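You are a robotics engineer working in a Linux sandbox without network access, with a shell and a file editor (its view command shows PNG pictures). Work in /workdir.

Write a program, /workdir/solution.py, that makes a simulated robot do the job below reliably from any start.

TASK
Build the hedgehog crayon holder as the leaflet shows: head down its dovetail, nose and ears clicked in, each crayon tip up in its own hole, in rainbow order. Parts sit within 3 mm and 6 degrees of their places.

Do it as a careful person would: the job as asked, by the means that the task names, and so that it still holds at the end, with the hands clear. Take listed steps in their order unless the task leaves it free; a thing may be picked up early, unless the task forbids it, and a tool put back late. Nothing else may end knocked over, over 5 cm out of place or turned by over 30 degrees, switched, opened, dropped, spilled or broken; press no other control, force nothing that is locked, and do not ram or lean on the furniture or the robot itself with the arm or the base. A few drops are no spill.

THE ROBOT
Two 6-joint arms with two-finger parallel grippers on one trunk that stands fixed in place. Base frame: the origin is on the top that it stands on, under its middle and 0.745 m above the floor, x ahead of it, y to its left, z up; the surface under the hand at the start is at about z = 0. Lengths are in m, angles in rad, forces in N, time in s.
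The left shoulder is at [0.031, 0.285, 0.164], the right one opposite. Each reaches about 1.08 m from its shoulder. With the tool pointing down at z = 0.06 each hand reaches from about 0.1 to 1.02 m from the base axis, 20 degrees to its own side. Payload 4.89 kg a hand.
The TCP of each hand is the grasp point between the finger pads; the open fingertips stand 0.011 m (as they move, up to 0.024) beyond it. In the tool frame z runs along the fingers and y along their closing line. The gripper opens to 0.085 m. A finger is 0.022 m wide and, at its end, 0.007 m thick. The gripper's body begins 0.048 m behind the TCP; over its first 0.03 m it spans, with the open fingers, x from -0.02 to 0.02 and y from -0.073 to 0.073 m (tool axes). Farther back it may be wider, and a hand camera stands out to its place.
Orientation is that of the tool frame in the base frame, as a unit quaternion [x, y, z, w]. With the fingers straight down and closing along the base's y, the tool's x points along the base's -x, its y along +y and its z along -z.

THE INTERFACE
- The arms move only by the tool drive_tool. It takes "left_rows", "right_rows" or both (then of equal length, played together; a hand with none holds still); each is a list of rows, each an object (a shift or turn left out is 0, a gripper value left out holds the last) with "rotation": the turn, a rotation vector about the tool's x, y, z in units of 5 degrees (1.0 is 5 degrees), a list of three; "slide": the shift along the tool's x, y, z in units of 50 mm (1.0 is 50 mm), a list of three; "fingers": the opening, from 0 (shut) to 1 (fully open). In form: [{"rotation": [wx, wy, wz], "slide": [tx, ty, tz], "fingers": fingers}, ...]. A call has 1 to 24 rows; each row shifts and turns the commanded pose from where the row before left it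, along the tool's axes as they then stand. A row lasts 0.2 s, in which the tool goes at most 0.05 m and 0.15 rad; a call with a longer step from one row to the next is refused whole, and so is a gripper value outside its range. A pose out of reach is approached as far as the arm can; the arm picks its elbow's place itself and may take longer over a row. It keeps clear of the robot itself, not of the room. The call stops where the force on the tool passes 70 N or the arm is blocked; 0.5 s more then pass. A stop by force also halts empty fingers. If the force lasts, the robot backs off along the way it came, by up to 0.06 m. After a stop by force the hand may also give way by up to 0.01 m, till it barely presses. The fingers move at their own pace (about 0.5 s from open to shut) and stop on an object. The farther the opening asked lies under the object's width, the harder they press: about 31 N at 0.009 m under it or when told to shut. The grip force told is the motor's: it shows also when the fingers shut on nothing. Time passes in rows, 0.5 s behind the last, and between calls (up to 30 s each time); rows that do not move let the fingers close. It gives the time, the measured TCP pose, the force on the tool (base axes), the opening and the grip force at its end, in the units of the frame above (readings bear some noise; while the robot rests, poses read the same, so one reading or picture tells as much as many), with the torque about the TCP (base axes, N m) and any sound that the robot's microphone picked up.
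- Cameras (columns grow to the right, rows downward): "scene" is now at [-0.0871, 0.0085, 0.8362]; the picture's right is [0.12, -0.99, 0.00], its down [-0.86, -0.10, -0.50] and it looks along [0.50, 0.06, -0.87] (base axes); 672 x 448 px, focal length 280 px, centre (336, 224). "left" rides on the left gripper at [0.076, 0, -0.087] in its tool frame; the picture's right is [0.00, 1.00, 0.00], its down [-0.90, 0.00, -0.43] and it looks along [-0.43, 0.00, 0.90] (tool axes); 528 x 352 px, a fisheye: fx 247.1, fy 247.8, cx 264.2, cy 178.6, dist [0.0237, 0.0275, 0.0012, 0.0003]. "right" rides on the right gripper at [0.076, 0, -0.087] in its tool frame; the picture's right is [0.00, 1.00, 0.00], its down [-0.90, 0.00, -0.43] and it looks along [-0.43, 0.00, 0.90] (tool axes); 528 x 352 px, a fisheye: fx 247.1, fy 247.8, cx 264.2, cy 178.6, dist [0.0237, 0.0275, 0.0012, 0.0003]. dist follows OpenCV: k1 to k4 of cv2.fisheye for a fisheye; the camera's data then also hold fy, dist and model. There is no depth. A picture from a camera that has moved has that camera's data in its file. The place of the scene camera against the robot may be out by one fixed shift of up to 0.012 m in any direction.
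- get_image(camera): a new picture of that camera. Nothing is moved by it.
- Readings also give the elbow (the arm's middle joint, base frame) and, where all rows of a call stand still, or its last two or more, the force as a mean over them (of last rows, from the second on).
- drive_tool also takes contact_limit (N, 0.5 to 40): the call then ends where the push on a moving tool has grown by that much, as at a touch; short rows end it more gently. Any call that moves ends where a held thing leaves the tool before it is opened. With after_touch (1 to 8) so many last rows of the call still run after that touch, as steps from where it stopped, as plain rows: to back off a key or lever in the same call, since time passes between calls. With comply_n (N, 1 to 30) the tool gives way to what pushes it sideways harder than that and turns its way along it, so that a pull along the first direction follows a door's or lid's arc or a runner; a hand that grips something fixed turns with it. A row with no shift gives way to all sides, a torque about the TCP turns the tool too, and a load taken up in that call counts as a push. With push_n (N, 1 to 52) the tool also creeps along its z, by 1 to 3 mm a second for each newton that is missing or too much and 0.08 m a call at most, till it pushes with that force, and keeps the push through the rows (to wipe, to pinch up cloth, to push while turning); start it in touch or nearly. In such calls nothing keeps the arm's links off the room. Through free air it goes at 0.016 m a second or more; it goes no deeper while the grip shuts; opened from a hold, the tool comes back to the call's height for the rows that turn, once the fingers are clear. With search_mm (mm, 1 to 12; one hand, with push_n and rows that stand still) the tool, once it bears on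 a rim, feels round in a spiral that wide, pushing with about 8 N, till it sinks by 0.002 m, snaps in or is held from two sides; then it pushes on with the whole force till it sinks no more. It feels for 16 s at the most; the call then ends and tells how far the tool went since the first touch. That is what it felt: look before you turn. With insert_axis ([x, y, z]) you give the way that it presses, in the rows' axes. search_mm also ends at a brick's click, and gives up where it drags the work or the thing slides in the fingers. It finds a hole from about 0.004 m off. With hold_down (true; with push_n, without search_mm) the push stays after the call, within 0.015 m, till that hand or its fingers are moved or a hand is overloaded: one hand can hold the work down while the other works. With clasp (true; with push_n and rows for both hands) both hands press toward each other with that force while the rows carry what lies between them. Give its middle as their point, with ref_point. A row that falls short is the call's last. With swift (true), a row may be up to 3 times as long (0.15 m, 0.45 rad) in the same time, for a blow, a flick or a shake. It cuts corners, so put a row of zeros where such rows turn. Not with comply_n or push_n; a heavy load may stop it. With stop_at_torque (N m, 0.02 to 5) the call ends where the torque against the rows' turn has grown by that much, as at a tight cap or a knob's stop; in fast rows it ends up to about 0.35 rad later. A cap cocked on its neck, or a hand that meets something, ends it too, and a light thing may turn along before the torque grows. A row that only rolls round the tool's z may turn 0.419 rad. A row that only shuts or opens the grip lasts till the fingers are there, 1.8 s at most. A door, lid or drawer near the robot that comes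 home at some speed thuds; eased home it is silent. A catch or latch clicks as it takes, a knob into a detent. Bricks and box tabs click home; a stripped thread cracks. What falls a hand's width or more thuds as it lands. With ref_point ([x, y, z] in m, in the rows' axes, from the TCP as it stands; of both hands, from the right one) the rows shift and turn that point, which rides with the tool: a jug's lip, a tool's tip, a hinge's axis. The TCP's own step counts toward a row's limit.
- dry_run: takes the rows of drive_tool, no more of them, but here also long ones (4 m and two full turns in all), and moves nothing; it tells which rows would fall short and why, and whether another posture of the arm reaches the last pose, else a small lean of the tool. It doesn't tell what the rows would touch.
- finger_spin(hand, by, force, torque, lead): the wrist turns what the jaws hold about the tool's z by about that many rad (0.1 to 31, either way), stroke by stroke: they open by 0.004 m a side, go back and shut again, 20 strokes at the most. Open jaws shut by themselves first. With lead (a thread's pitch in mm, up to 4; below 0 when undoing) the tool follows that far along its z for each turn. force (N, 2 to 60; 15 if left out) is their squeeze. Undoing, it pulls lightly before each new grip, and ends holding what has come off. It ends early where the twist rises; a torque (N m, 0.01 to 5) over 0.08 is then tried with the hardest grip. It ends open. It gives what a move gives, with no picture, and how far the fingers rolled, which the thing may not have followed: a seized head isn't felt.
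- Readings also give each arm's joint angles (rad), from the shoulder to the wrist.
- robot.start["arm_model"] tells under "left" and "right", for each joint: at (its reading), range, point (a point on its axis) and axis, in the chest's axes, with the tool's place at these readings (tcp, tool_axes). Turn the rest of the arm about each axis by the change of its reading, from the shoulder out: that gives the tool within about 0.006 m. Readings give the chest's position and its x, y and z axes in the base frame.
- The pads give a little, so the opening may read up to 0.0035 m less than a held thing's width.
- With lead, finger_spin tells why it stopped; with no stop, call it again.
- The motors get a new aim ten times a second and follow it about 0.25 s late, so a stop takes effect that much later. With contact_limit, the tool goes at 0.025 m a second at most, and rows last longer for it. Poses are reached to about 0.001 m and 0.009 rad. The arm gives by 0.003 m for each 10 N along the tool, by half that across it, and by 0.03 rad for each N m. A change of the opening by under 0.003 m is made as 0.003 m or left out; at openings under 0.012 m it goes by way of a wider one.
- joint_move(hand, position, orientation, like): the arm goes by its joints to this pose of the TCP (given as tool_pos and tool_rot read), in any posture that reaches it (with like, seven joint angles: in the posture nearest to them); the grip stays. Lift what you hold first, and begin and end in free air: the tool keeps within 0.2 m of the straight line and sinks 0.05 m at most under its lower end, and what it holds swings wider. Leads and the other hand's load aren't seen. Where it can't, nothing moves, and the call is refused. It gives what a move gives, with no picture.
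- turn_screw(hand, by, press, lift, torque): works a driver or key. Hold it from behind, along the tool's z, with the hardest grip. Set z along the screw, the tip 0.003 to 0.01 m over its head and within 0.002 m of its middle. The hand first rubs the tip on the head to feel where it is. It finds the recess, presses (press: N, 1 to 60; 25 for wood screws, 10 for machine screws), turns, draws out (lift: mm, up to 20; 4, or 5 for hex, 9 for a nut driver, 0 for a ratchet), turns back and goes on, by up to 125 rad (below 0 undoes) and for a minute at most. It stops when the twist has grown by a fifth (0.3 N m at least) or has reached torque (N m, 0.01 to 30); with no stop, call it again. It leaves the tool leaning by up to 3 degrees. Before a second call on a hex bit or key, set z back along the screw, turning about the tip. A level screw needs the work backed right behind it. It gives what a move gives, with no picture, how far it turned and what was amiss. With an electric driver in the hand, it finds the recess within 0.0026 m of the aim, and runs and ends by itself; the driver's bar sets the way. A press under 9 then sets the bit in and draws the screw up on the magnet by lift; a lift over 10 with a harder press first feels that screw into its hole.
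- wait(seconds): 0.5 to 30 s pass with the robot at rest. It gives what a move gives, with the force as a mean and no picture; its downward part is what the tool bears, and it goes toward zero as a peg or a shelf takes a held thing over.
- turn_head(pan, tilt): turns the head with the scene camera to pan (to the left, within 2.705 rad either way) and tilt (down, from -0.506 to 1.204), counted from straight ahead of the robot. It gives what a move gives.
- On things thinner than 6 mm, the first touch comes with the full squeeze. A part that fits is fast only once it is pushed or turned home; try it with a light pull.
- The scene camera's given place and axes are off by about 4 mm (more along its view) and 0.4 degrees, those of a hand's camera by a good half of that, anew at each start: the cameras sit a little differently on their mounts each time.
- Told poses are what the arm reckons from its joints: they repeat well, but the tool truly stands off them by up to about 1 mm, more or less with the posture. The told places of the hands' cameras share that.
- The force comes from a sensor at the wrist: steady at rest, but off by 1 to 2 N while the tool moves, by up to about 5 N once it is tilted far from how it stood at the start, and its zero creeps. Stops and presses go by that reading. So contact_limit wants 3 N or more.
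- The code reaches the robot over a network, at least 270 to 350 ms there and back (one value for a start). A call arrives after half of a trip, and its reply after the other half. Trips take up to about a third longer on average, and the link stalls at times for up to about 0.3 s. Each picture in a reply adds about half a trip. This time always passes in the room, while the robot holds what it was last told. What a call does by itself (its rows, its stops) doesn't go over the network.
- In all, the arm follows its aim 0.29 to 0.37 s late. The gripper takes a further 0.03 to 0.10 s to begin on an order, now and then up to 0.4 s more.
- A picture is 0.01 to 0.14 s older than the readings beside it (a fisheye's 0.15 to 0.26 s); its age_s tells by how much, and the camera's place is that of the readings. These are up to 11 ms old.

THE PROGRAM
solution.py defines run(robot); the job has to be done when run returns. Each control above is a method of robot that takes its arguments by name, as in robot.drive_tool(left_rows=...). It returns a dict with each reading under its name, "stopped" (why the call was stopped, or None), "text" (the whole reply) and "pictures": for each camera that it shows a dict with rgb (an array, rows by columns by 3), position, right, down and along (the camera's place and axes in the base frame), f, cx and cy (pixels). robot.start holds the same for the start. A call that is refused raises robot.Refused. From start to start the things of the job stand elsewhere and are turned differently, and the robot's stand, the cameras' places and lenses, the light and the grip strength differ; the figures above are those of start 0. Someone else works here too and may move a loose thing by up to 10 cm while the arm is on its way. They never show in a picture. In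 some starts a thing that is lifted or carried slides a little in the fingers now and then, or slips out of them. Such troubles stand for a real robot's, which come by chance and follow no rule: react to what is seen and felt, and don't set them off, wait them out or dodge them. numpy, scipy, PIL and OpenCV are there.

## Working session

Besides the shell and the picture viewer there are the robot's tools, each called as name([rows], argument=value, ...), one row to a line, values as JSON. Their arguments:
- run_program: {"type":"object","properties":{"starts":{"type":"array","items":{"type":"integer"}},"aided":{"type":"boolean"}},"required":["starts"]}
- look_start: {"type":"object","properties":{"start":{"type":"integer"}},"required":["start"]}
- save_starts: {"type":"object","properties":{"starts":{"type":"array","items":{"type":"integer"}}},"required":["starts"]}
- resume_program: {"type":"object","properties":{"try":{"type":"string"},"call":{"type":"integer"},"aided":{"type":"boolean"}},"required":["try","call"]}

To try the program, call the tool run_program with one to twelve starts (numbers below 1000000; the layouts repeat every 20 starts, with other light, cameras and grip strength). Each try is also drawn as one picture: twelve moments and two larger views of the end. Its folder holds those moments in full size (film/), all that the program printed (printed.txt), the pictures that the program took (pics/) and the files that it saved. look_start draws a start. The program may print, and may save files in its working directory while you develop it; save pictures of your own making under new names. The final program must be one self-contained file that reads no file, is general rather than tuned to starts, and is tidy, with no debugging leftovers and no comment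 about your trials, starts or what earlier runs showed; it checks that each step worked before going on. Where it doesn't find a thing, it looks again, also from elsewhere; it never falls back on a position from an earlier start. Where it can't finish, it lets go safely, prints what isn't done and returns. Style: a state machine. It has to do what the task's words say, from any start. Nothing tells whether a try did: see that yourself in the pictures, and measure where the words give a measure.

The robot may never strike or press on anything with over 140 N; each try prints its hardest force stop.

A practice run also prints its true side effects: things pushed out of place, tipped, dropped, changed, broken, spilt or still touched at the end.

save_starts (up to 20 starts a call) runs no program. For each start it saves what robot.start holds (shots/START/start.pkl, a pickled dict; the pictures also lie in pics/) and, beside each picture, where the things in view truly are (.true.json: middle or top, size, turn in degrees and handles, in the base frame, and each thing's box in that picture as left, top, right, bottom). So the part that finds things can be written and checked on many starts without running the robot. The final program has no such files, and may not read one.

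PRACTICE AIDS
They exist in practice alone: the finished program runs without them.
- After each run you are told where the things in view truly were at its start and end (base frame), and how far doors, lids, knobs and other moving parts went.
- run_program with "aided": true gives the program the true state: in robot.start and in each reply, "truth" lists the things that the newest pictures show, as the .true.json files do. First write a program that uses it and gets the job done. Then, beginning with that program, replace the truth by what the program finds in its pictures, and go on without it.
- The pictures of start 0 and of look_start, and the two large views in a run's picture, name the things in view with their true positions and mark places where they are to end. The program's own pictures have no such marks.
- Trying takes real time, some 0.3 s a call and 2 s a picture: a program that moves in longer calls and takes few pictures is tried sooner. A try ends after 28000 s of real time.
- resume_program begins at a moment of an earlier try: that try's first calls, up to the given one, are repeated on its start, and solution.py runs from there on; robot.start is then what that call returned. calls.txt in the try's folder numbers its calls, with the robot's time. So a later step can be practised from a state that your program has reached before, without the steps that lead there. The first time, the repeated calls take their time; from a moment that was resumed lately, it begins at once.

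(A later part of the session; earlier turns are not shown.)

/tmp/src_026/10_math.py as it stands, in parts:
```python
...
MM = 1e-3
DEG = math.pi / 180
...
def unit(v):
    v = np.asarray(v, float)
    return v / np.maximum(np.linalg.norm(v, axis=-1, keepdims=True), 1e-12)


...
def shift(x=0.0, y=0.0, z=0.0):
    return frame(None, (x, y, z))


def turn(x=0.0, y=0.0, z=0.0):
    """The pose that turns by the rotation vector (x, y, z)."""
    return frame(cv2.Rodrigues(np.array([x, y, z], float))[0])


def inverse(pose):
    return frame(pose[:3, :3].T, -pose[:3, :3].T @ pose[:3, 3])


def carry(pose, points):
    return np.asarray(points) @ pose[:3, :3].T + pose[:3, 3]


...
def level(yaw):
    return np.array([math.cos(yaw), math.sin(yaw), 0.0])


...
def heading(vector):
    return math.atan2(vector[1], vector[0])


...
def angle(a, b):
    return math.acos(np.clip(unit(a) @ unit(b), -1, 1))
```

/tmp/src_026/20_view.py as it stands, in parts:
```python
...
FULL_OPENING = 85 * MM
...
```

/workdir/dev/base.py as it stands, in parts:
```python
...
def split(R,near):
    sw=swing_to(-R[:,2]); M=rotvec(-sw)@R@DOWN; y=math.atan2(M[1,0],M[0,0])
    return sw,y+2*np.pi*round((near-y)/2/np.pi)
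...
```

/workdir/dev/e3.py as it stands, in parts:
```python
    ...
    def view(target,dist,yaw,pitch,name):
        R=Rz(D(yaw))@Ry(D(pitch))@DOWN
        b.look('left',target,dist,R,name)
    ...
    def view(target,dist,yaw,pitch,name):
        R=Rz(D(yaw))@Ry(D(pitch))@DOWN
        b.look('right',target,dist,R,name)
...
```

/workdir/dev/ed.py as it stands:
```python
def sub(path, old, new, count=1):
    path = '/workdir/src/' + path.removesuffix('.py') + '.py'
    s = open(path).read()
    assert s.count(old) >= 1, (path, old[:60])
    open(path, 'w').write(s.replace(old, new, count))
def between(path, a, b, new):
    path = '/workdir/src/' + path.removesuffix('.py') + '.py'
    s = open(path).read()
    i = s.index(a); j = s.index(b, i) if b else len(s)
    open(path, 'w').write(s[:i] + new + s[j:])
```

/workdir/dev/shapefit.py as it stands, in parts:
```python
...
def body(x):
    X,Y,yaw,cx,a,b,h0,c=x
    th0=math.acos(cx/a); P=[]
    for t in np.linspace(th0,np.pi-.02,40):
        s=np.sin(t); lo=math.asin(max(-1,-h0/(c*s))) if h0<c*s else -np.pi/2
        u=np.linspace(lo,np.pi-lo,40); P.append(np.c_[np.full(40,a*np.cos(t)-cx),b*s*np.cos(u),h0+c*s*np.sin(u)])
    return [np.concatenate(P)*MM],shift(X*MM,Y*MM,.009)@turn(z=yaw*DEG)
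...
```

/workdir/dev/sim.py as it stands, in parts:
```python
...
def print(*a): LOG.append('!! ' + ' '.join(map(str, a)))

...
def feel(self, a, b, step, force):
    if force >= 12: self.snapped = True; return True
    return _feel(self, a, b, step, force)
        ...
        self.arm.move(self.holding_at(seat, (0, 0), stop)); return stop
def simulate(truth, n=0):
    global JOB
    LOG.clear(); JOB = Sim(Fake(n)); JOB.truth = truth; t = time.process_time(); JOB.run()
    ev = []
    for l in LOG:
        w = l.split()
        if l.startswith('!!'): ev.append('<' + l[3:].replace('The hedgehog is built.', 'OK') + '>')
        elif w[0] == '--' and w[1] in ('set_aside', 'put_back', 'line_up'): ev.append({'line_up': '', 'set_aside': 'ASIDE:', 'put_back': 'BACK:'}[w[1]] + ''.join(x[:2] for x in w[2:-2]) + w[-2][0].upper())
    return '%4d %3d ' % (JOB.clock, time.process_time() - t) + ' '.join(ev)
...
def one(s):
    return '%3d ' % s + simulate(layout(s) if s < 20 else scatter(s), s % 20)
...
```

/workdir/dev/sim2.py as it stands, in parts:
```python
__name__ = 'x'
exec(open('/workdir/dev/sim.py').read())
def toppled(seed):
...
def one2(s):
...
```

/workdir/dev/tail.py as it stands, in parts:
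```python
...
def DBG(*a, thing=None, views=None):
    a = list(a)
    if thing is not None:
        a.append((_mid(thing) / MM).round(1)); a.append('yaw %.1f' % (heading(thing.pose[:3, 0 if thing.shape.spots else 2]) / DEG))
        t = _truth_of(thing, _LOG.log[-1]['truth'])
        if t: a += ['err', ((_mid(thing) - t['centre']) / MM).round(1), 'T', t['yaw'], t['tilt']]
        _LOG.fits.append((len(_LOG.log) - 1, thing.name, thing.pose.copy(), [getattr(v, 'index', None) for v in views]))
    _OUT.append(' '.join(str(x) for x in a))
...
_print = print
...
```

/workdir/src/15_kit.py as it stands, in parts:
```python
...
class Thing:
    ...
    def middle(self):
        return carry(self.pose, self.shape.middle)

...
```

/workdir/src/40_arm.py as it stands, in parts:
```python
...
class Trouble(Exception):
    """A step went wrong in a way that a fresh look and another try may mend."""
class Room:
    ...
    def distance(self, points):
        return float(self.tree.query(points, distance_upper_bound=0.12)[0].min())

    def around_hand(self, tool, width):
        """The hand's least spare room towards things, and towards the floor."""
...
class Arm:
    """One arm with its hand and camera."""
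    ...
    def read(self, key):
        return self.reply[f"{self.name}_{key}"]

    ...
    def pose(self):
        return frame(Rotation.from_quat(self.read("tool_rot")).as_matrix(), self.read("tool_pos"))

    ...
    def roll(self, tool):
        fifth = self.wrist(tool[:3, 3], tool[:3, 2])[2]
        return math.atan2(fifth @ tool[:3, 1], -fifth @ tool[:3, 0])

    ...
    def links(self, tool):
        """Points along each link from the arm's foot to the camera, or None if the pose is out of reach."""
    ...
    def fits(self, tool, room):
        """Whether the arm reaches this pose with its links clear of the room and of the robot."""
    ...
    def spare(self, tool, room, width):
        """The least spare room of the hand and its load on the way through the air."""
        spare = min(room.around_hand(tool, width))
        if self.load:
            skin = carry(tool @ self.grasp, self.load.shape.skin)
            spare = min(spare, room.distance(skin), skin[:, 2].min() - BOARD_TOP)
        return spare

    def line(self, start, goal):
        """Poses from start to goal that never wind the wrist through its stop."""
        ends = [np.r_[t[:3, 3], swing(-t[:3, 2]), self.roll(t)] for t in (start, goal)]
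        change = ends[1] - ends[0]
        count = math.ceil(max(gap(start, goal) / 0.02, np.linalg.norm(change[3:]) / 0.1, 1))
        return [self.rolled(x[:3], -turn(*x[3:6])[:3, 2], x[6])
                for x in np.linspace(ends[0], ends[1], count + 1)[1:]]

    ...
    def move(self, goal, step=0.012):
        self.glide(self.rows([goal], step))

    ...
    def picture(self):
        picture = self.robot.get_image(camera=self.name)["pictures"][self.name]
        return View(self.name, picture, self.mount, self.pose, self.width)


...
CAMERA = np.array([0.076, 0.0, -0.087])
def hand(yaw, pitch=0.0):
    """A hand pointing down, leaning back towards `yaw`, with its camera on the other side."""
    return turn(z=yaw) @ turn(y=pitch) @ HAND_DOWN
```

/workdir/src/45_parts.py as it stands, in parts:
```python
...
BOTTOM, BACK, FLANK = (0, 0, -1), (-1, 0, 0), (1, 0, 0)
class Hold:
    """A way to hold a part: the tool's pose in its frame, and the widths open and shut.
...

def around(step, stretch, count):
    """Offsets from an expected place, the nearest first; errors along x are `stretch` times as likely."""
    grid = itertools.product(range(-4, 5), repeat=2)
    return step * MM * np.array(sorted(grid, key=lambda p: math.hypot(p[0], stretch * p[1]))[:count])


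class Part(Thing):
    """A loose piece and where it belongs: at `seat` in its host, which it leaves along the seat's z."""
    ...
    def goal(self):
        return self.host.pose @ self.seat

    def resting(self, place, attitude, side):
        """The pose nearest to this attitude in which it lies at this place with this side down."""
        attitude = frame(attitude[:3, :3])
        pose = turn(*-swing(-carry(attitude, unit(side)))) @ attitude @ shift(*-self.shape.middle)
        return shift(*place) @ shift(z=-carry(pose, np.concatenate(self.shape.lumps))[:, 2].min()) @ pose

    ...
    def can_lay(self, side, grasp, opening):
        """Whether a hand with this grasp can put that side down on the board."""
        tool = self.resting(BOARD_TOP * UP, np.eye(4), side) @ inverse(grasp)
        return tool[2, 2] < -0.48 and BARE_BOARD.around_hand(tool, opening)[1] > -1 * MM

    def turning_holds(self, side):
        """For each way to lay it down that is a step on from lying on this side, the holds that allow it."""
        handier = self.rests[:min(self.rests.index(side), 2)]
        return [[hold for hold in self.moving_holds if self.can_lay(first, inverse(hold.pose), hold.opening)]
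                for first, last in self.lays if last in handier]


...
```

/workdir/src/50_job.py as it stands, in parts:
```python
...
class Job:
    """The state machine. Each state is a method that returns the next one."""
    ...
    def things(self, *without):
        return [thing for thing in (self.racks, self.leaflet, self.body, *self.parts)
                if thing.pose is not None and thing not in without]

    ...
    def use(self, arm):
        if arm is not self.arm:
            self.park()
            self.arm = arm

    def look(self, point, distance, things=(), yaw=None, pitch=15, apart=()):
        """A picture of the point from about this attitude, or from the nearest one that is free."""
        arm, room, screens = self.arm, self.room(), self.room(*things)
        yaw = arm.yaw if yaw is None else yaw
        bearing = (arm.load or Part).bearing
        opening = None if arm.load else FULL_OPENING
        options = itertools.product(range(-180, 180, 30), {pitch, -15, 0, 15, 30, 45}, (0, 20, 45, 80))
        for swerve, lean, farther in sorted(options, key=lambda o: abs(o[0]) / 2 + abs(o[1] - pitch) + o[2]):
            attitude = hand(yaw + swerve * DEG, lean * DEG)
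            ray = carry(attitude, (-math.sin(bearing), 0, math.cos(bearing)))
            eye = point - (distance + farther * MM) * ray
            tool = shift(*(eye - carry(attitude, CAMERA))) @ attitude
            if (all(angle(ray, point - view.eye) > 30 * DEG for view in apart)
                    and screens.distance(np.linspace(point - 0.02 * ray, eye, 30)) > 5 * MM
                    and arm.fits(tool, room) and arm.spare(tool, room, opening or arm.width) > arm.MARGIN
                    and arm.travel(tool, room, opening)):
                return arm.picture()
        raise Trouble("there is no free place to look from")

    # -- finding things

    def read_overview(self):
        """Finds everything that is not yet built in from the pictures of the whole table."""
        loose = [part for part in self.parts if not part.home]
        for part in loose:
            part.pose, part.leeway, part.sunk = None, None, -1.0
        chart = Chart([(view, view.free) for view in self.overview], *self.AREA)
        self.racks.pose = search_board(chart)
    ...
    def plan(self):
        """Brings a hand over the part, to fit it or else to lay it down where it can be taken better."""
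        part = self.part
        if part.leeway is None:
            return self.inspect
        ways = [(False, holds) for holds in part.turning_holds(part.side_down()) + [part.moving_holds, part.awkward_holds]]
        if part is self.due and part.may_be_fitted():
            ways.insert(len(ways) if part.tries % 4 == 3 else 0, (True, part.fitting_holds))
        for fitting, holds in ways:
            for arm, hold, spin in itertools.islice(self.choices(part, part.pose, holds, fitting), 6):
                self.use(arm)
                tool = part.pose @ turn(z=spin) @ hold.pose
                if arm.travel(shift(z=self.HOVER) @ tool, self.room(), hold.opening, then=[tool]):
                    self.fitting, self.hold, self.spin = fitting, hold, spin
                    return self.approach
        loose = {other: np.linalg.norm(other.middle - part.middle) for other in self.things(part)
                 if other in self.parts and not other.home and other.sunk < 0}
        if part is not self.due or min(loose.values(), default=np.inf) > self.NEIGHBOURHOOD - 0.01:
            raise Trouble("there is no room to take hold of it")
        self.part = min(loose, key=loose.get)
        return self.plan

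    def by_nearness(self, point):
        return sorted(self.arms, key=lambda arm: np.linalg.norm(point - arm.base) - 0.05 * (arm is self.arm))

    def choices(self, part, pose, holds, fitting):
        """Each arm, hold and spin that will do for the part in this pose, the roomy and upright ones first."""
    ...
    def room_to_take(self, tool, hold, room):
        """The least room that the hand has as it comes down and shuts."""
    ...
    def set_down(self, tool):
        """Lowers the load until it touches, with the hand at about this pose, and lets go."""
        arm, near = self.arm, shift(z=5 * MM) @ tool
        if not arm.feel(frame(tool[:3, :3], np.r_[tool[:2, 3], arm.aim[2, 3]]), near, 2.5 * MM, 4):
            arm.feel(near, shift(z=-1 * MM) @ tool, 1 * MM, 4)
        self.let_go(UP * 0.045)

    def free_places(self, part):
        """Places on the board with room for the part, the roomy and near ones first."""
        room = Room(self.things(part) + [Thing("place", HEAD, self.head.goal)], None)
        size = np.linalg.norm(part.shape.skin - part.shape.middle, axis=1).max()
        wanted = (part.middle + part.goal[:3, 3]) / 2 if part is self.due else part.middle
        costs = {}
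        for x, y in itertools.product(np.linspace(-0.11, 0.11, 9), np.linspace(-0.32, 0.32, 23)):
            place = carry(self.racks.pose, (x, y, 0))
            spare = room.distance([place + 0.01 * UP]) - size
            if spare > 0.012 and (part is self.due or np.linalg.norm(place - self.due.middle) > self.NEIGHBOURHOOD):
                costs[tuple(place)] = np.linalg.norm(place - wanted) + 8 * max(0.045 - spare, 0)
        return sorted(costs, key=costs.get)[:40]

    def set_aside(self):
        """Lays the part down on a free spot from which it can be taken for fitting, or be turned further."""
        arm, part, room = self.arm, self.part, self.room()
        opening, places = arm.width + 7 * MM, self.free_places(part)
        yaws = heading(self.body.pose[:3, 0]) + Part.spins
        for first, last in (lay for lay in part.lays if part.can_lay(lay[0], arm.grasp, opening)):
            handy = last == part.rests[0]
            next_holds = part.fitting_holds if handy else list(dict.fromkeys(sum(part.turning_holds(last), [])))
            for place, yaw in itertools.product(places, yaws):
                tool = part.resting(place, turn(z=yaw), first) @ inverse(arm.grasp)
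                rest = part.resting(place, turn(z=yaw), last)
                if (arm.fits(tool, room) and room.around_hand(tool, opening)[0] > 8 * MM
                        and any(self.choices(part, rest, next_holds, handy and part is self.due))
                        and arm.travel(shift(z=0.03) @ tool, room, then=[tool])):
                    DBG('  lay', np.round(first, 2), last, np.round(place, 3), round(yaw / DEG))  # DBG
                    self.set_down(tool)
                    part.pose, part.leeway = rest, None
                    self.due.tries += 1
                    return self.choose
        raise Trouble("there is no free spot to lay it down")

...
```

```bash
cd /workdir && cat > dev/o16.py <<'EOF'
exec(open('/workdir/dev/sim2.py').read().split('from multiprocessing')[0])
_travel = Arm.travel; N = [0]
def travel(self, goal, room, opening=None, then=()):
    r = _travel(self, goal, room, opening, then)
    if then and JOB.part.name == 'head' and JOB.clock > 250 and N[0] < 30:
        N[0] += 1; _print(self.name, bool(self.load), goal[:3, 3], goal[:3, 2], 'roll %.2f' % self.roll(goal), r, 'from roll %.2f' % self.roll(self.aim))
    return r
Arm.travel = travel
Job.TRIES = 5
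_print(one2(51)[:100])
h = JOB.head; _print([len(x) for x in h.turning_holds((0, -1, 0))], [len(list(JOB.choices(h, h.pose, x, False))) for x in h.turning_holds((0, -1, 0))])
EOF
python dev/o16.py | cut -c1-130
```

```text
right False [0.376 0.318 0.097] [-0.5   -0.    -0.866] roll -2.33 True from roll -2.33
right True [0.376 0.318 0.072] [-0.5   -0.    -0.866] roll -2.33 True from roll -2.33
right False [0.376 0.318 0.097] [-0.5   -0.    -0.866] roll -2.33 True from roll -2.33
right True [0.376 0.318 0.072] [-0.5   -0.    -0.866] roll -2.33 True from roll -2.33
 51 (0, -1, 0)  341   9 ASIDE:noL ASIDE:rieaL ASIDE:heR ASIDE:heR ASIDE:heR <Not done: head, nose, l
[84, 80, 79, 86, 71, 87, 93, 82, 74, 74] [1, 0, 0, 0, 0, 2, 10, 7, 3, 8]
```

```bash
cd /workdir && python - <<'EOF'
exec(open('dev/ed.py').read())
sub('50_job', "np.linspace(-0.11, 0.11, 9), np.linspace(-0.32, 0.32, 23)", "np.linspace(-0.083, 0.11, 8), np.linspace(-0.32, 0.32, 23)")
sub('50_job', "return sorted(costs, key=costs.get)[:40]", "return sorted(costs, key=costs.get)")
between('50_job', "        yaws = heading(self.body.pose[:3, 0]) + Part.spins\n", '''        raise Trouble("there is no free spot''', '''        attitudes = [self.body.pose @ turn(z=yaw) for yaw in Part.spins]
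        for first, last in (lay for lay in part.lays if part.can_lay(lay[0], arm.grasp, opening)):
            handy = last == part.rests[0]
            next_holds = part.fitting_holds if handy else list(dict.fromkeys(sum(part.turning_holds(last), [])))
            spots = ((part.resting(*spot, first) @ inverse(arm.grasp), part.resting(*spot, last))
                     for spot in itertools.product(places, attitudes))
            for tool, rest in itertools.islice((spot for spot in spots if arm.fits(spot[0], room)), 300):
                if (room.around_hand(tool, opening)[0] > 8 * MM
                        and any(self.choices(part, rest, next_holds, handy and part is self.due))
                        and arm.travel(shift(z=0.03) @ tool, room, then=[tool])):
                    DBG('  lay', np.round(first, 2), last, rest[:3, 3].round(3))  # DBG
                    self.set_down(tool)
                    part.pose, part.leeway = rest, None
                    self.due.tries += 1
                    return self.choose
''')
between('50_job', '''        """A picture of the point from about this attitude''', '''    # -- finding things''', '''        """A picture of the point from about this attitude, well apart from these views, or the next best."""
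        arm, room, screens = self.arm, self.room(), self.room(*things)
        yaw = arm.yaw if yaw is None else yaw
        bearing = (arm.load or Part).bearing
        opening = None if arm.load else FULL_OPENING
        options = []
        for swerve, lean, farther in itertools.product(range(-180, 180, 30), {pitch, -15, 0, 15, 30, 45}, (0, 20, 45, 80)):
            attitude = hand(yaw + swerve * DEG, lean * DEG)
            ray = carry(attitude, (-math.sin(bearing), 0, math.cos(bearing)))
            eye = point - (distance + farther * MM) * ray
            likeness = sum(max(30 - angle(ray, point - view.eye) / DEG, 0) for view in apart)
            options.append((abs(swerve) / 2 + abs(lean - pitch) + farther + 30 * likeness,
                            shift(*(eye - carry(attitude, CAMERA))) @ attitude, point - 0.02 * ray, eye))
        for _, tool, *line_of_sight in sorted(options, key=lambda option: option[0]):
            if (screens.distance(np.linspace(*line_of_sight, 30)) > 5 * MM and arm.fits(tool, room)
                    and arm.spare(tool, room, opening or arm.width) > arm.MARGIN and arm.travel(tool, room, opening)):
                return arm.picture()
        raise Trouble("there is no free place to look from")

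''')
EOF
time timeout 550 python dev/sim2.py "[39,51,56,59,71,1,2,14,24,1011,1014,1019]" 2>&1 | sed 's/ASIDE:/a:/g; s/  */ /g; s/\[1 0 0\]//g' | cut -c1-150
```

```text
 39 (0.38, 0.93, 0) 1031 16 a:rieaL <head: there is no room to take hold of it> <head: there is no room to take hold of it> <head: there is no room to
 51 (0, -1, 0) 749 18 a:noL a:rieaL a:heR a:heR a:heR a:heR a:heR a:heR a:heR a:heR a:heR a:heR <Not done: head, nose, left ear, right ear, pink, purp
 56 (0.02, 0, 1) 304 5 a:leeaL a:heR a:heL a:heL heL <OK>  [0.51 0. 0.86] [ 0.9 0. -1. ] [ 0. 0. -1.]
 59 (0, 1, 0) 246 3 a:heR a:heL heL <OK> [-1 0 0] [ 0. 0. -1.]
 71 (-0.85, -0.53, 0) 1027 35 a:noL <right ear: there is no room to take hold of it> <right ear: there is no room to take hold of it> <right ear: ther
 1 (0.51, 0, 0.86) 283 5 a:leeaL a:heL a:heL a:heL heL <OK>  [0.51 0. 0.86] [ 0.9 0. -1. ] [ 0. 0. -1.]
 2 (0.02, 0, 1) 276 4 a:rieaL a:heL a:heL a:heL heL <OK>  [-1 0 0] [ 0. 0. -1.] [ 0. 0. -1.]
 14 (0, 1, 0) 224 3 a:heL a:heL heL <OK> [-1 0 0] [ 0. 0. -1.]
 24 (0, -1, 0) 281 5 a:leeaL a:heL a:heL a:heL heL <OK>  [ 0.38 -0.93 0. ] [ 0.58 0. -1. ] [ 0. 0. -1.]
1011 teal 155 3 a:teR teL <OK> 
1014 orange 161 4 a:orR orL <OK> 
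1019 teal 153 2 a:teR teL <OK> 
real	0m58.502s
user	1m49.349s
sys	0m0.787s
```

```bash
cd /workdir && cat > dev/o16.py <<'EOF'
exec(open('/workdir/dev/sim2.py').read().split('from multiprocessing')[0])
_sa = Job.set_aside
def set_aside(self):
    p, a = self.part, self.arm
    if p is self.head:
        _print('hold', self.hold.opening, self.hold.width, [(np.round(l[0], 2).tolist(), p.can_lay(l[0], a.grasp, self.hold.opening)) for l in p.lays if p.can_lay(l[0], a.grasp, a.width + .007) or p.can_lay(l[0], a.grasp, self.hold.opening)])
        room = self.room()
        T = [p.resting(pl, turn(z=y), BOTTOM) @ inverse(a.grasp) for pl in self.free_places(p) for y in Part.spins]
        _print(T[0][:3, :].round(3), sum(a.links(t) is not None for t in T), sum(a.fits(t, room) for t in T))
    return _sa(self)
Job.set_aside = set_aside
Job.TRIES = 4
_print(one2(51)[:100])
EOF
python dev/o16.py | cut -c1-230
```

```text
hold 0.085 0.076 [([0.0, 0.0, -1.0], True), ([0, -1, 0], True)]
[[-0.    -1.    -0.     0.384]
 [-0.5    0.    -0.866  0.318]
 [ 0.866  0.    -0.5    0.025]] 126 4
hold 0.085 0.076 [([0.0, 0.0, -1.0], True), ([0, -1, 0], True)]
[[-0.    -1.    -0.     0.384]
 [-0.5    0.    -0.866  0.318]
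 [ 0.866  0.    -0.5    0.025]] 126 4
 51 (0, -1, 0)  281   8 ASIDE:noL ASIDE:rieaL ASIDE:heR ASIDE:heR <Not done: head, nose, left ear, r
```

```bash
cd /workdir && python - <<'EOF'
exec(open('dev/ed.py').read())
sub('45_parts', "return tool[2, 2] < -0.48 and BARE", "return tool[2, 2] < -0.55 and BARE")
between('50_job', "        loose = {other: np.linalg.norm", "    def by_nearness", '''        return self.make_room

    def make_room(self):
        """Turns to the nearest loose part that is in the way, if there is one. Crayons may go in any order."""
        part = self.part
        loose = {other: np.linalg.norm(other.middle - part.middle) for other in self.things(part)
                 if other in self.parts and not other.home and (other.sunk < 0 or part in self.crayons)}
        if part is not self.due or min(loose.values(), default=np.inf) > self.NEIGHBOURHOOD - 0.01:
            return self.nudge
        self.part = min(loose, key=loose.get)
        if self.part.sunk > 0:
            self.due = self.part
            self.due.tries += 1
        return self.plan

    def strokes(self, part):
        """Each start and run of a push that would bring the part to where there is room to grasp it."""
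        room, skin = self.room(part), carry(part.pose, part.shape.skin)
        least = min(room.distance(skin), 3 * MM) - 1.5 * MM
        for length, yaw in itertools.product((0.025, 0.05, 0.1, 0.15, 0.2), Part.spins + heading(part.pose[:3, 2])):
            track = shift(*part.middle[:2], skin[:, 2].min()) @ turn(z=yaw)
            run, local = length * level(yaw), carry(inverse(track), skin)
            if (room.distance(np.linspace(skin, skin + run, round(length / 0.005))) > least
                    and any(self.choices(part, shift(*run) @ part.pose, part.moving_holds, False))):
                yield track @ shift(local[np.abs(local[:, 1]) < 7 * MM, 0].min()), (length + 8 * MM) * level(yaw)

    def nudge(self):
        """Pushes the part into the open with the shut fingers."""
        room, others = self.room(), self.room(self.part)
        for behind, run in self.strokes(self.part):
            for hold, arm in itertools.product(NUDGES, self.by_nearness(self.part.middle)):
                start = behind @ hold.pose
                end = shift(*run) @ start
                if self.room_to_take(start, hold, room) > 1 * MM and all(
                        arm.fits(tool, room) and self.room_to_take(tool, hold, others) > 1 * MM
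                        for tool in arm.line(start, end)):
                    self.use(arm)
                    if arm.travel(shift(z=self.HOVER) @ start, room, 0, then=[start, end]):
                        DBG('  nudge', behind[:3, 3].round(3), run.round(3), start[:3, 2].round(2))  # DBG
                        if not arm.feel(arm.aim, start, 3 * MM, 6):
                            arm.feel(start, end, 4 * MM, 8)
                        arm.move(shift(z=self.HOVER) @ arm.aim)
                        self.due.tries += 1
                        return self.survey
        raise Trouble("there is no room to take hold of it")

''')
sub('45_parts', '''def around(step, stretch, count):''', '''# Shut fingers behind a thing that is to be pushed along x.
NUDGES = [Hold(attitude, carry(attitude, (11 * bool(pitch), 0, 0)) + (-14, 0, height), 0, 0)
          for height, pitch, yaw in itertools.product((3, 6, 10), (0, 25, 45), range(0, 360, 90))
          for attitude in [hand(yaw * DEG, pitch * DEG)]]


def around(step, stretch, count):''')
s=open('dev/sim.py').read()
s=s.replace("def simulate(","""    def strokes(self, part):
        for b, run in Job.strokes(self, part):
            self.run_ = run; yield b, run
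    def nudge(self):
        r = Job.nudge(self); self.part.pose = shift(*(self.run_ - .008 * unit(self.run_))) @ self.part.pose; print('N%d' % (np.linalg.norm(self.run_) / MM)); return r
def simulate(""")
open('dev/sim.py','w').write(s)
EOF
time timeout 570 python dev/sim2.py "[39,51,71,1005,1010,1018,1021]" 2>&1 | sed 's/ASIDE:/a:/g; s/  */ /g; s/\[1 0 0\]//g' | cut -c1-150
```

```text
 39 (0.38, 0.93, 0) 316 8 a:rieaL <N58> a:heR a:heL heL <OK>  [ 0.9 0. -1. ] [ 0. 0. -1.]
 51 (0, -1, 0) 331 8 a:noL a:rieaL a:heR a:heR heL <OK>   [ 0. 0. -1.] [ 0. 0. -1.]
 71 (-0.85, -0.53, 0) 1027 194 a:noL <right ear: there is no room to take hold of it> <right ear: there is no room to take hold of it> <right ear: the
1005 yellow 1027 400 <yellow: there is no room to take hold of it> <yellow: there is no room to take hold of it> <yellow: there is no room to take hol
1010 blue 850 138 <blue: there is no room to take hold of it> <blue: there is no room to take hold of it> <blue: there is no room to take hold of it> 
1018 blue 189 7 reR a:blR blL <OK> 
1021 yellow 248 26 <N33> a:yeR yeL <OK> 
real	6m56.541s
user	11m58.774s
sys	1m7.038s
```

```bash
cd /workdir && ls && wc -l src/*.py && cat build.sh && ls dev
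```

```text
__pycache__
build.sh
dev
pics
runs
shots
solution.py
src
start0
tab.py
v
   85 src/10_math.py
  115 src/15_kit.py
   89 src/20_view.py
  147 src/30_find.py
  154 src/32_fit.py
  261 src/40_arm.py
  176 src/45_parts.py
  680 src/50_job.py
 1707 total
#!/bin/bash
cd /workdir
if [ "$1" = final ]; then cat src/*.py | grep -v '# DBG$' > solution.py; else cat src/*.py dev/tail.py > solution.py; fi
python -m py_compile solution.py && wc -l solution.py
ba1.pkl
ba1.py
base.py
collect.py
crop.py
d.sh
e1.py
e2.py
e3.py
e4.py
e5.py
e6.py
e7.py
e8.py
e9.py
ed.py
geo.py
h.py
leaf.py
m2.py
m_pinch.py
mont.py
mounts.pkl
o1.py
o10.py
o11.py
o12.py
o13.py
o14.py
o15.py
o16.py
o2.py
o3.py
o4.py
o5.py
o6.py
o7.py
o8.py
o9.py
ov.py
res.py
s.py
sf2.py
sh.py
shapefit.py
show.py
sim.py
sim2.py
start0.py
t1.py
t2.py
t3.py
t4.py
t5.py
t6.py
t7.py
t8.py
t9.py
tail.py
track.py
vis0.py
x1.py
x1r.py
x2.py
x3.py
x3r.py
x4.py
x5.py
x_reach.py
```

```bash
cd /workdir && cat src/10_math.py src/15_kit.py src/20_view.py
```

```text
"""Builds the hedgehog crayon holder: head, nose, ears, then the crayons.

The parts are found with the hand cameras by fitting models of their shapes to
the pictures. Every grasp is planned against these models, and every step is
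checked by touch and by sight before the state machine goes on.
"""
import itertools
import math

import cv2
import numpy as np
from scipy.optimize import least_squares, linear_sum_assignment
from scipy.spatial import ConvexHull, cKDTree
from scipy.spatial.distance import cdist
from scipy.spatial.transform import Rotation

MM = 1e-3
DEG = math.pi / 180
UP = np.array([0.0, 0.0, 1.0])


# ---------------------------------------------------------------- poses (4 x 4)

def unit(v):
    v = np.asarray(v, float)
    return v / np.maximum(np.linalg.norm(v, axis=-1, keepdims=True), 1e-12)


def frame(rotation=None, position=(0, 0, 0)):
    pose = np.eye(4)
    pose[:3, :3] = np.eye(3) if rotation is None else rotation
    pose[:3, 3] = position
    return pose


def shift(x=0.0, y=0.0, z=0.0):
    return frame(None, (x, y, z))


def turn(x=0.0, y=0.0, z=0.0):
    """The pose that turns by the rotation vector (x, y, z)."""
    return frame(cv2.Rodrigues(np.array([x, y, z], float))[0])


def inverse(pose):
    return frame(pose[:3, :3].T, -pose[:3, :3].T @ pose[:3, 3])


def carry(pose, points):
    return np.asarray(points) @ pose[:3, :3].T + pose[:3, 3]


def rotation_vector(pose):
    return Rotation.from_matrix(pose[:3, :3]).as_rotvec()


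def swing(axis):
    """The shortest rotation vector that takes the vertical to this axis."""
    across = np.cross(UP, axis)
    return unit(across) * math.atan2(np.linalg.norm(across), axis[2])


def level(yaw):
    return np.array([math.cos(yaw), math.sin(yaw), 0.0])


def wrapped(radians):
    return (radians + math.pi) % (2 * math.pi) - math.pi


def heading(vector):
    return math.atan2(vector[1], vector[0])


def pointing(axis, position):
    """The pose at this position that has its z along the axis and its y level."""
    return shift(*position) @ turn(z=heading(axis)) @ turn(y=angle(axis, UP))


def gap(a, b):
    return float(np.linalg.norm(a[:3, 3] - b[:3, 3]))


def angle(a, b):
    return math.acos(np.clip(unit(a) @ unit(b), -1, 1))


# ---------------------------------------------------------------- the kit's shapes

class Shape:
    """Convex lumps and dark spots (x, y, z, normal, radius), given in millimetres.

    A spot with a zero normal is a ball.
    """

    def __init__(self, lumps, spots=(), spacing=3.0):
        self.lumps = [np.asarray(lump, float) * MM for lump in lumps]
        self.spots = [(np.array(s[:3]) * MM, unit(s[3:6]), s[6] * MM) for s in spots]
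        self.skins = [surface(lump, spacing * MM) for lump in self.lumps]
        self.skin = np.concatenate(self.skins)
        self.middle = self.skin.mean(axis=0)


class Thing:
    """A shape with its believed pose (None while it is not found); its z under `sunk` is in a hole."""

    def __init__(self, name, shape, pose=None):
        self.name, self.shape, self.pose = name, shape, pose
        self.spots = list(shape.spots)
        self.sunk = -1.0

    @property
    def middle(self):
        return carry(self.pose, self.shape.middle)

    def is_seen(self, score, sights):
        return score > 0.4


def surface(corners, spacing):
    """Points about this far apart all over a convex lump."""
    points = [corners]
    for a, b, c in corners[ConvexHull(corners).simplices]:
        n = math.ceil(np.linalg.norm([b - a, c - a, c - b], axis=1).max() / spacing * 1.5)
        u, v = np.mgrid[:n + 1, :n + 1].reshape(2, -1, 1) / n
        points.append((a + u * (b - a) + v * (c - a))[(u + v)[:, 0] < 1.001])
    points = np.concatenate(points)
    return points[np.unique(np.round(points / spacing), axis=0, return_index=True)[1]]


def block(x, y, z):
    return np.array(list(itertools.product(x, y, z)), float)


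def lathe(*profile):
    """A body of revolution about z from (height, radius) pairs."""
    around = np.arange(32) * math.pi / 16
    return [(r * math.cos(a), r * math.sin(a), z) for z, r in profile for a in around]


def mirrored(points):
    return [(x, side * y, z) for x, y, z in points for side in (1, -1)]


def dome():
    """The hedgehog's body: an ellipsoid, cut flat underneath and in front."""
    points = []
    for t in np.linspace(math.acos(51.5 / 90), math.pi - 0.02, 36):
        s = math.sin(t)
        low = -math.asin(min(1.0, 10 / (48 * s)))
        points += [(90 * math.cos(t) - 51.5, 56 * s * math.cos(u), 10 + 48 * s * math.sin(u))
                   for u in np.linspace(low, math.pi - low, 36)]
    return points


# Body and head share one frame: on the board, under the mouth of the dovetail,
# x towards the snout and y to the hedgehog's left.
# Crayon holes from head to tail: x, y and z of the rim, and the lean towards the tail.
CRAYON_HOLES = [(-30.85, 18.5, 52.5, -9.0), (-60.5, 18.5, 53.75, 1.3),
                (-89.2, 17.55, 49.8, 12.0), (-115.95, 15.55, 39.5, 23.8)]
HOLE_SPLAY = 14 * DEG
HOLE_DEPTH = 22 * MM
# The leaflet's order: colour, side of the hedgehog, hole.
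CRAYON_PLAN = [("pink", -1, 3), ("purple", -1, 2), ("blue", -1, 1), ("teal", -1, 0),
               ("green", 1, 3), ("yellow", 1, 2), ("orange", 1, 1), ("red", 1, 0)]
CRAYON_HUES = {"red": 0, "orange": 18, "yellow": 45, "green": 109, "teal": 182, "blue": 222,
               "purple": 265, "pink": 335}
PEG_HOLES = {"nose": (56.5, 0.0, 16.1), "left ear": (11.1, 13.65, 40.0),
             "right ear": (11.1, -13.65, 40.0)}
STEM_LENGTH = 10.5 * MM
KNOB_LENGTH = 15.5 * MM
KNOB_RADIUS = 7.2 * MM
CRAYON_LENGTH = 88 * MM
CRAYON_RADIUS = 7 * MM
BOARD_TOP = 9 * MM
BOARD_HALF = np.array([155, 370]) * MM
BOARD_RIM = np.array([(*(BOARD_HALF + 1 * MM) * corner, 0) for along in np.linspace(-1, 1, 301) for side in (1, -1)
                      for corner in ((along, side), (side, along))])
RACK_DEPTH = 17 * MM
RACK_HOLES = [(x * MM, y * MM) for x in (65, -35) for y in (-156, -202, -248, -294)]

BODY = Shape([dome()], [
    (x, side * y, z, (x + 51.5) / 90 ** 2, side * y / 56 ** 2, (z - 10) / 48 ** 2, 7.6)
    for _, side, hole in CRAYON_PLAN for x, y, z, _ in [CRAYON_HOLES[hole]]], spacing=4)
HEAD = Shape(
    [mirrored([(x, y, z) for x in (0.2, 21.8) for y, z in ((25, 0), (27, 5), (27, 35), (23, 40))]
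              + [(44, 12, 0), (44, 14, 5), (44, 14, 17), (44, 4, 23.5)]),
     mirrored([(x, y, z) for x in (39, 60) for y, z in ((9.5, 0), (11.4, 4), (11.4, 11), (7.5, 16))]
              + [(66.5, 5, 0), (66.5, 7, 4), (66.5, 7, 9), (66.5, 3, 13.5)]),
     mirrored([(x, y, z) for x, y in ((0.2, 6.9), (-9.9, 11)) for z in (9.5, 40)])],
    [(*hole, 0, 0, 1, 3.5) for hole in PEG_HOLES.values()]
    + [(32.5, side * 9.55, 32.7, 0, 0, 0, 2.6) for side in (1, -1)])
# A peg's frame is at its shoulder with z towards the knob; a crayon's at its foot.
PEG = Shape([lathe((0, 6.7), (0.6, 7.2), (9.5, 7.2), (12, 6.5), (14, 4.8), (15.2, 2.6), (15.5, 0.5)),
             lathe((-10.5, 2.6), (-9.8, 3.3), (0, 3.3))], spacing=2)
CRAYON = Shape([lathe((0, 6.5), (0.6, 7), (73, 7)), lathe((73, 5.8), (88, 1.8))])
RACKS = Shape([block(x, (-308, -142), (0, 17)) for x in ((51, 78), (-50, -24))]
              + [block((-40.5, -20.5), (142.5, 258.5), (0, 12))])
LEAFLET = Shape([[(x, y + side, z) for side in (-30, 30) for x, z in ((0, 0), (193, 0), (147, 265))]
                 for y in range(-180, 181, 60)], spacing=8)


# ---------------------------------------------------------------- the gripper's shape

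WRIST_TO_TCP = 0.242
FINGER_HALF = 11 * MM
FULL_OPENING = 85 * MM


def fingertip(width):
    """How far the fingertips stand beyond the TCP at this opening."""
    return math.sqrt(57.5 ** 2 - (width / MM / 2 - 5.6) ** 2) * MM - 33 * MM


def gripper_boxes(width):
    """Rows of (low corner, high corner, room wanted) for the half of the hand at y > 0."""
    w, tip = width / MM / 2, fingertip(width) / MM
    return np.array([
        (-11, w, tip - 19, 11, w + 7.5, tip, 0),
        (-11, w, tip - 38, 11, w + 13, tip - 19, 1),
        (-14, w, tip - 58, 14, w + 32, tip - 38, 2),
        (-20, 0, -100, 20, max(62, w + 31), -44, 4),
        (-42, 0, -150, 42, 42, -65, 6),
        (0, 0, -135, 100, 25, -72, 8)]) * MM


# ---------------------------------------------------------------- pictures

class View:
    """A picture from a hand camera; `mount` corrects the camera's told place."""

    def __init__(self, camera, picture, mount, tool, width):
        self.camera = camera
        self.image = picture["rgb"].astype(np.float32)
        u, _, vt = np.linalg.svd(np.array([picture[k] for k in ("right", "down", "along")]).T)
        self.told = frame(u @ vt, picture["position"])
        self.focal = np.array([picture["f"], picture["fy"]])
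        self.centre = np.array([picture["cx"], picture["cy"]])
        self.lens = np.r_[np.asarray(picture["dist"], float)[::-1], 1.0]
        self.tool = tool
        self.remount(mount)
        self.free = self.outside_of_hand(width)

    def remount(self, mount):
        self.pose = self.told @ shift(*mount[:3]) @ turn(*mount[3:])
        self.eye = self.pose[:3, 3]

    def project(self, points):
        local = (np.asarray(points) - self.eye) @ self.pose[:3, :3]
        radius = np.hypot(local[..., 0], local[..., 1]) + 1e-12
        off_axis = np.minimum(np.arctan2(radius, local[..., 2]), 1.6)
        bent = off_axis * np.polyval(self.lens, off_axis ** 2)
        return local[..., :2] * (bent / radius)[..., None] * self.focal + self.centre

    def colours(self, pixels):
        pixels = np.asarray(pixels, np.float32)
        return cv2.remap(self.image, pixels.reshape(len(pixels), -1, 2), None, cv2.INTER_CUBIC,
                         borderMode=cv2.BORDER_REPLICATE).reshape(*pixels.shape[:-1], 3)

    def outside_of_hand(self, width):
        free = np.zeros(self.image.shape[:2], np.uint8)
        cv2.circle(free, tuple(self.centre.astype(int).tolist()), 278, 1, -1)
        for box in gripper_boxes(width)[:4]:
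            for side in (1, -1):
                corners = block(*(np.linspace(a, b, 4) for a, b in zip(box[:3], box[3:6])))
                self.paint(free, carry(self.tool, corners * (1, side, 1)), 0)
        return cv2.erode(free, np.ones((3, 3), np.uint8), iterations=2,
                         borderType=cv2.BORDER_CONSTANT, borderValue=0)

    def paint(self, mask, points, value):
        cv2.fillConvexPoly(mask, cv2.convexHull(np.round(self.project(points)).astype(np.int32)), value)

    def mask(self, hiding, depth=np.inf):
        """Where neither the hand nor a part of these things nearer than `depth` is in the way."""
        free = np.ones_like(self.free)
        for thing in hiding:
            for skin in thing.shape.skins:
                points = carry(thing.pose, skin)
                points = points[np.linalg.norm(points - self.eye, axis=1) < depth]
                points = points[unit(points - self.eye) @ self.pose[:3, 2] > 0.3]
                if len(points):
                    self.paint(free, points, 0)
        return cv2.erode(free, np.ones((3, 3), np.uint8)) & self.free


def inside(mask, pixels):
    column = np.clip(np.round(pixels[..., 0]).astype(int), 0, mask.shape[1] - 1)
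    row = np.clip(np.round(pixels[..., 1]).astype(int), 0, mask.shape[0] - 1)
    return mask[row, column] > 0
```

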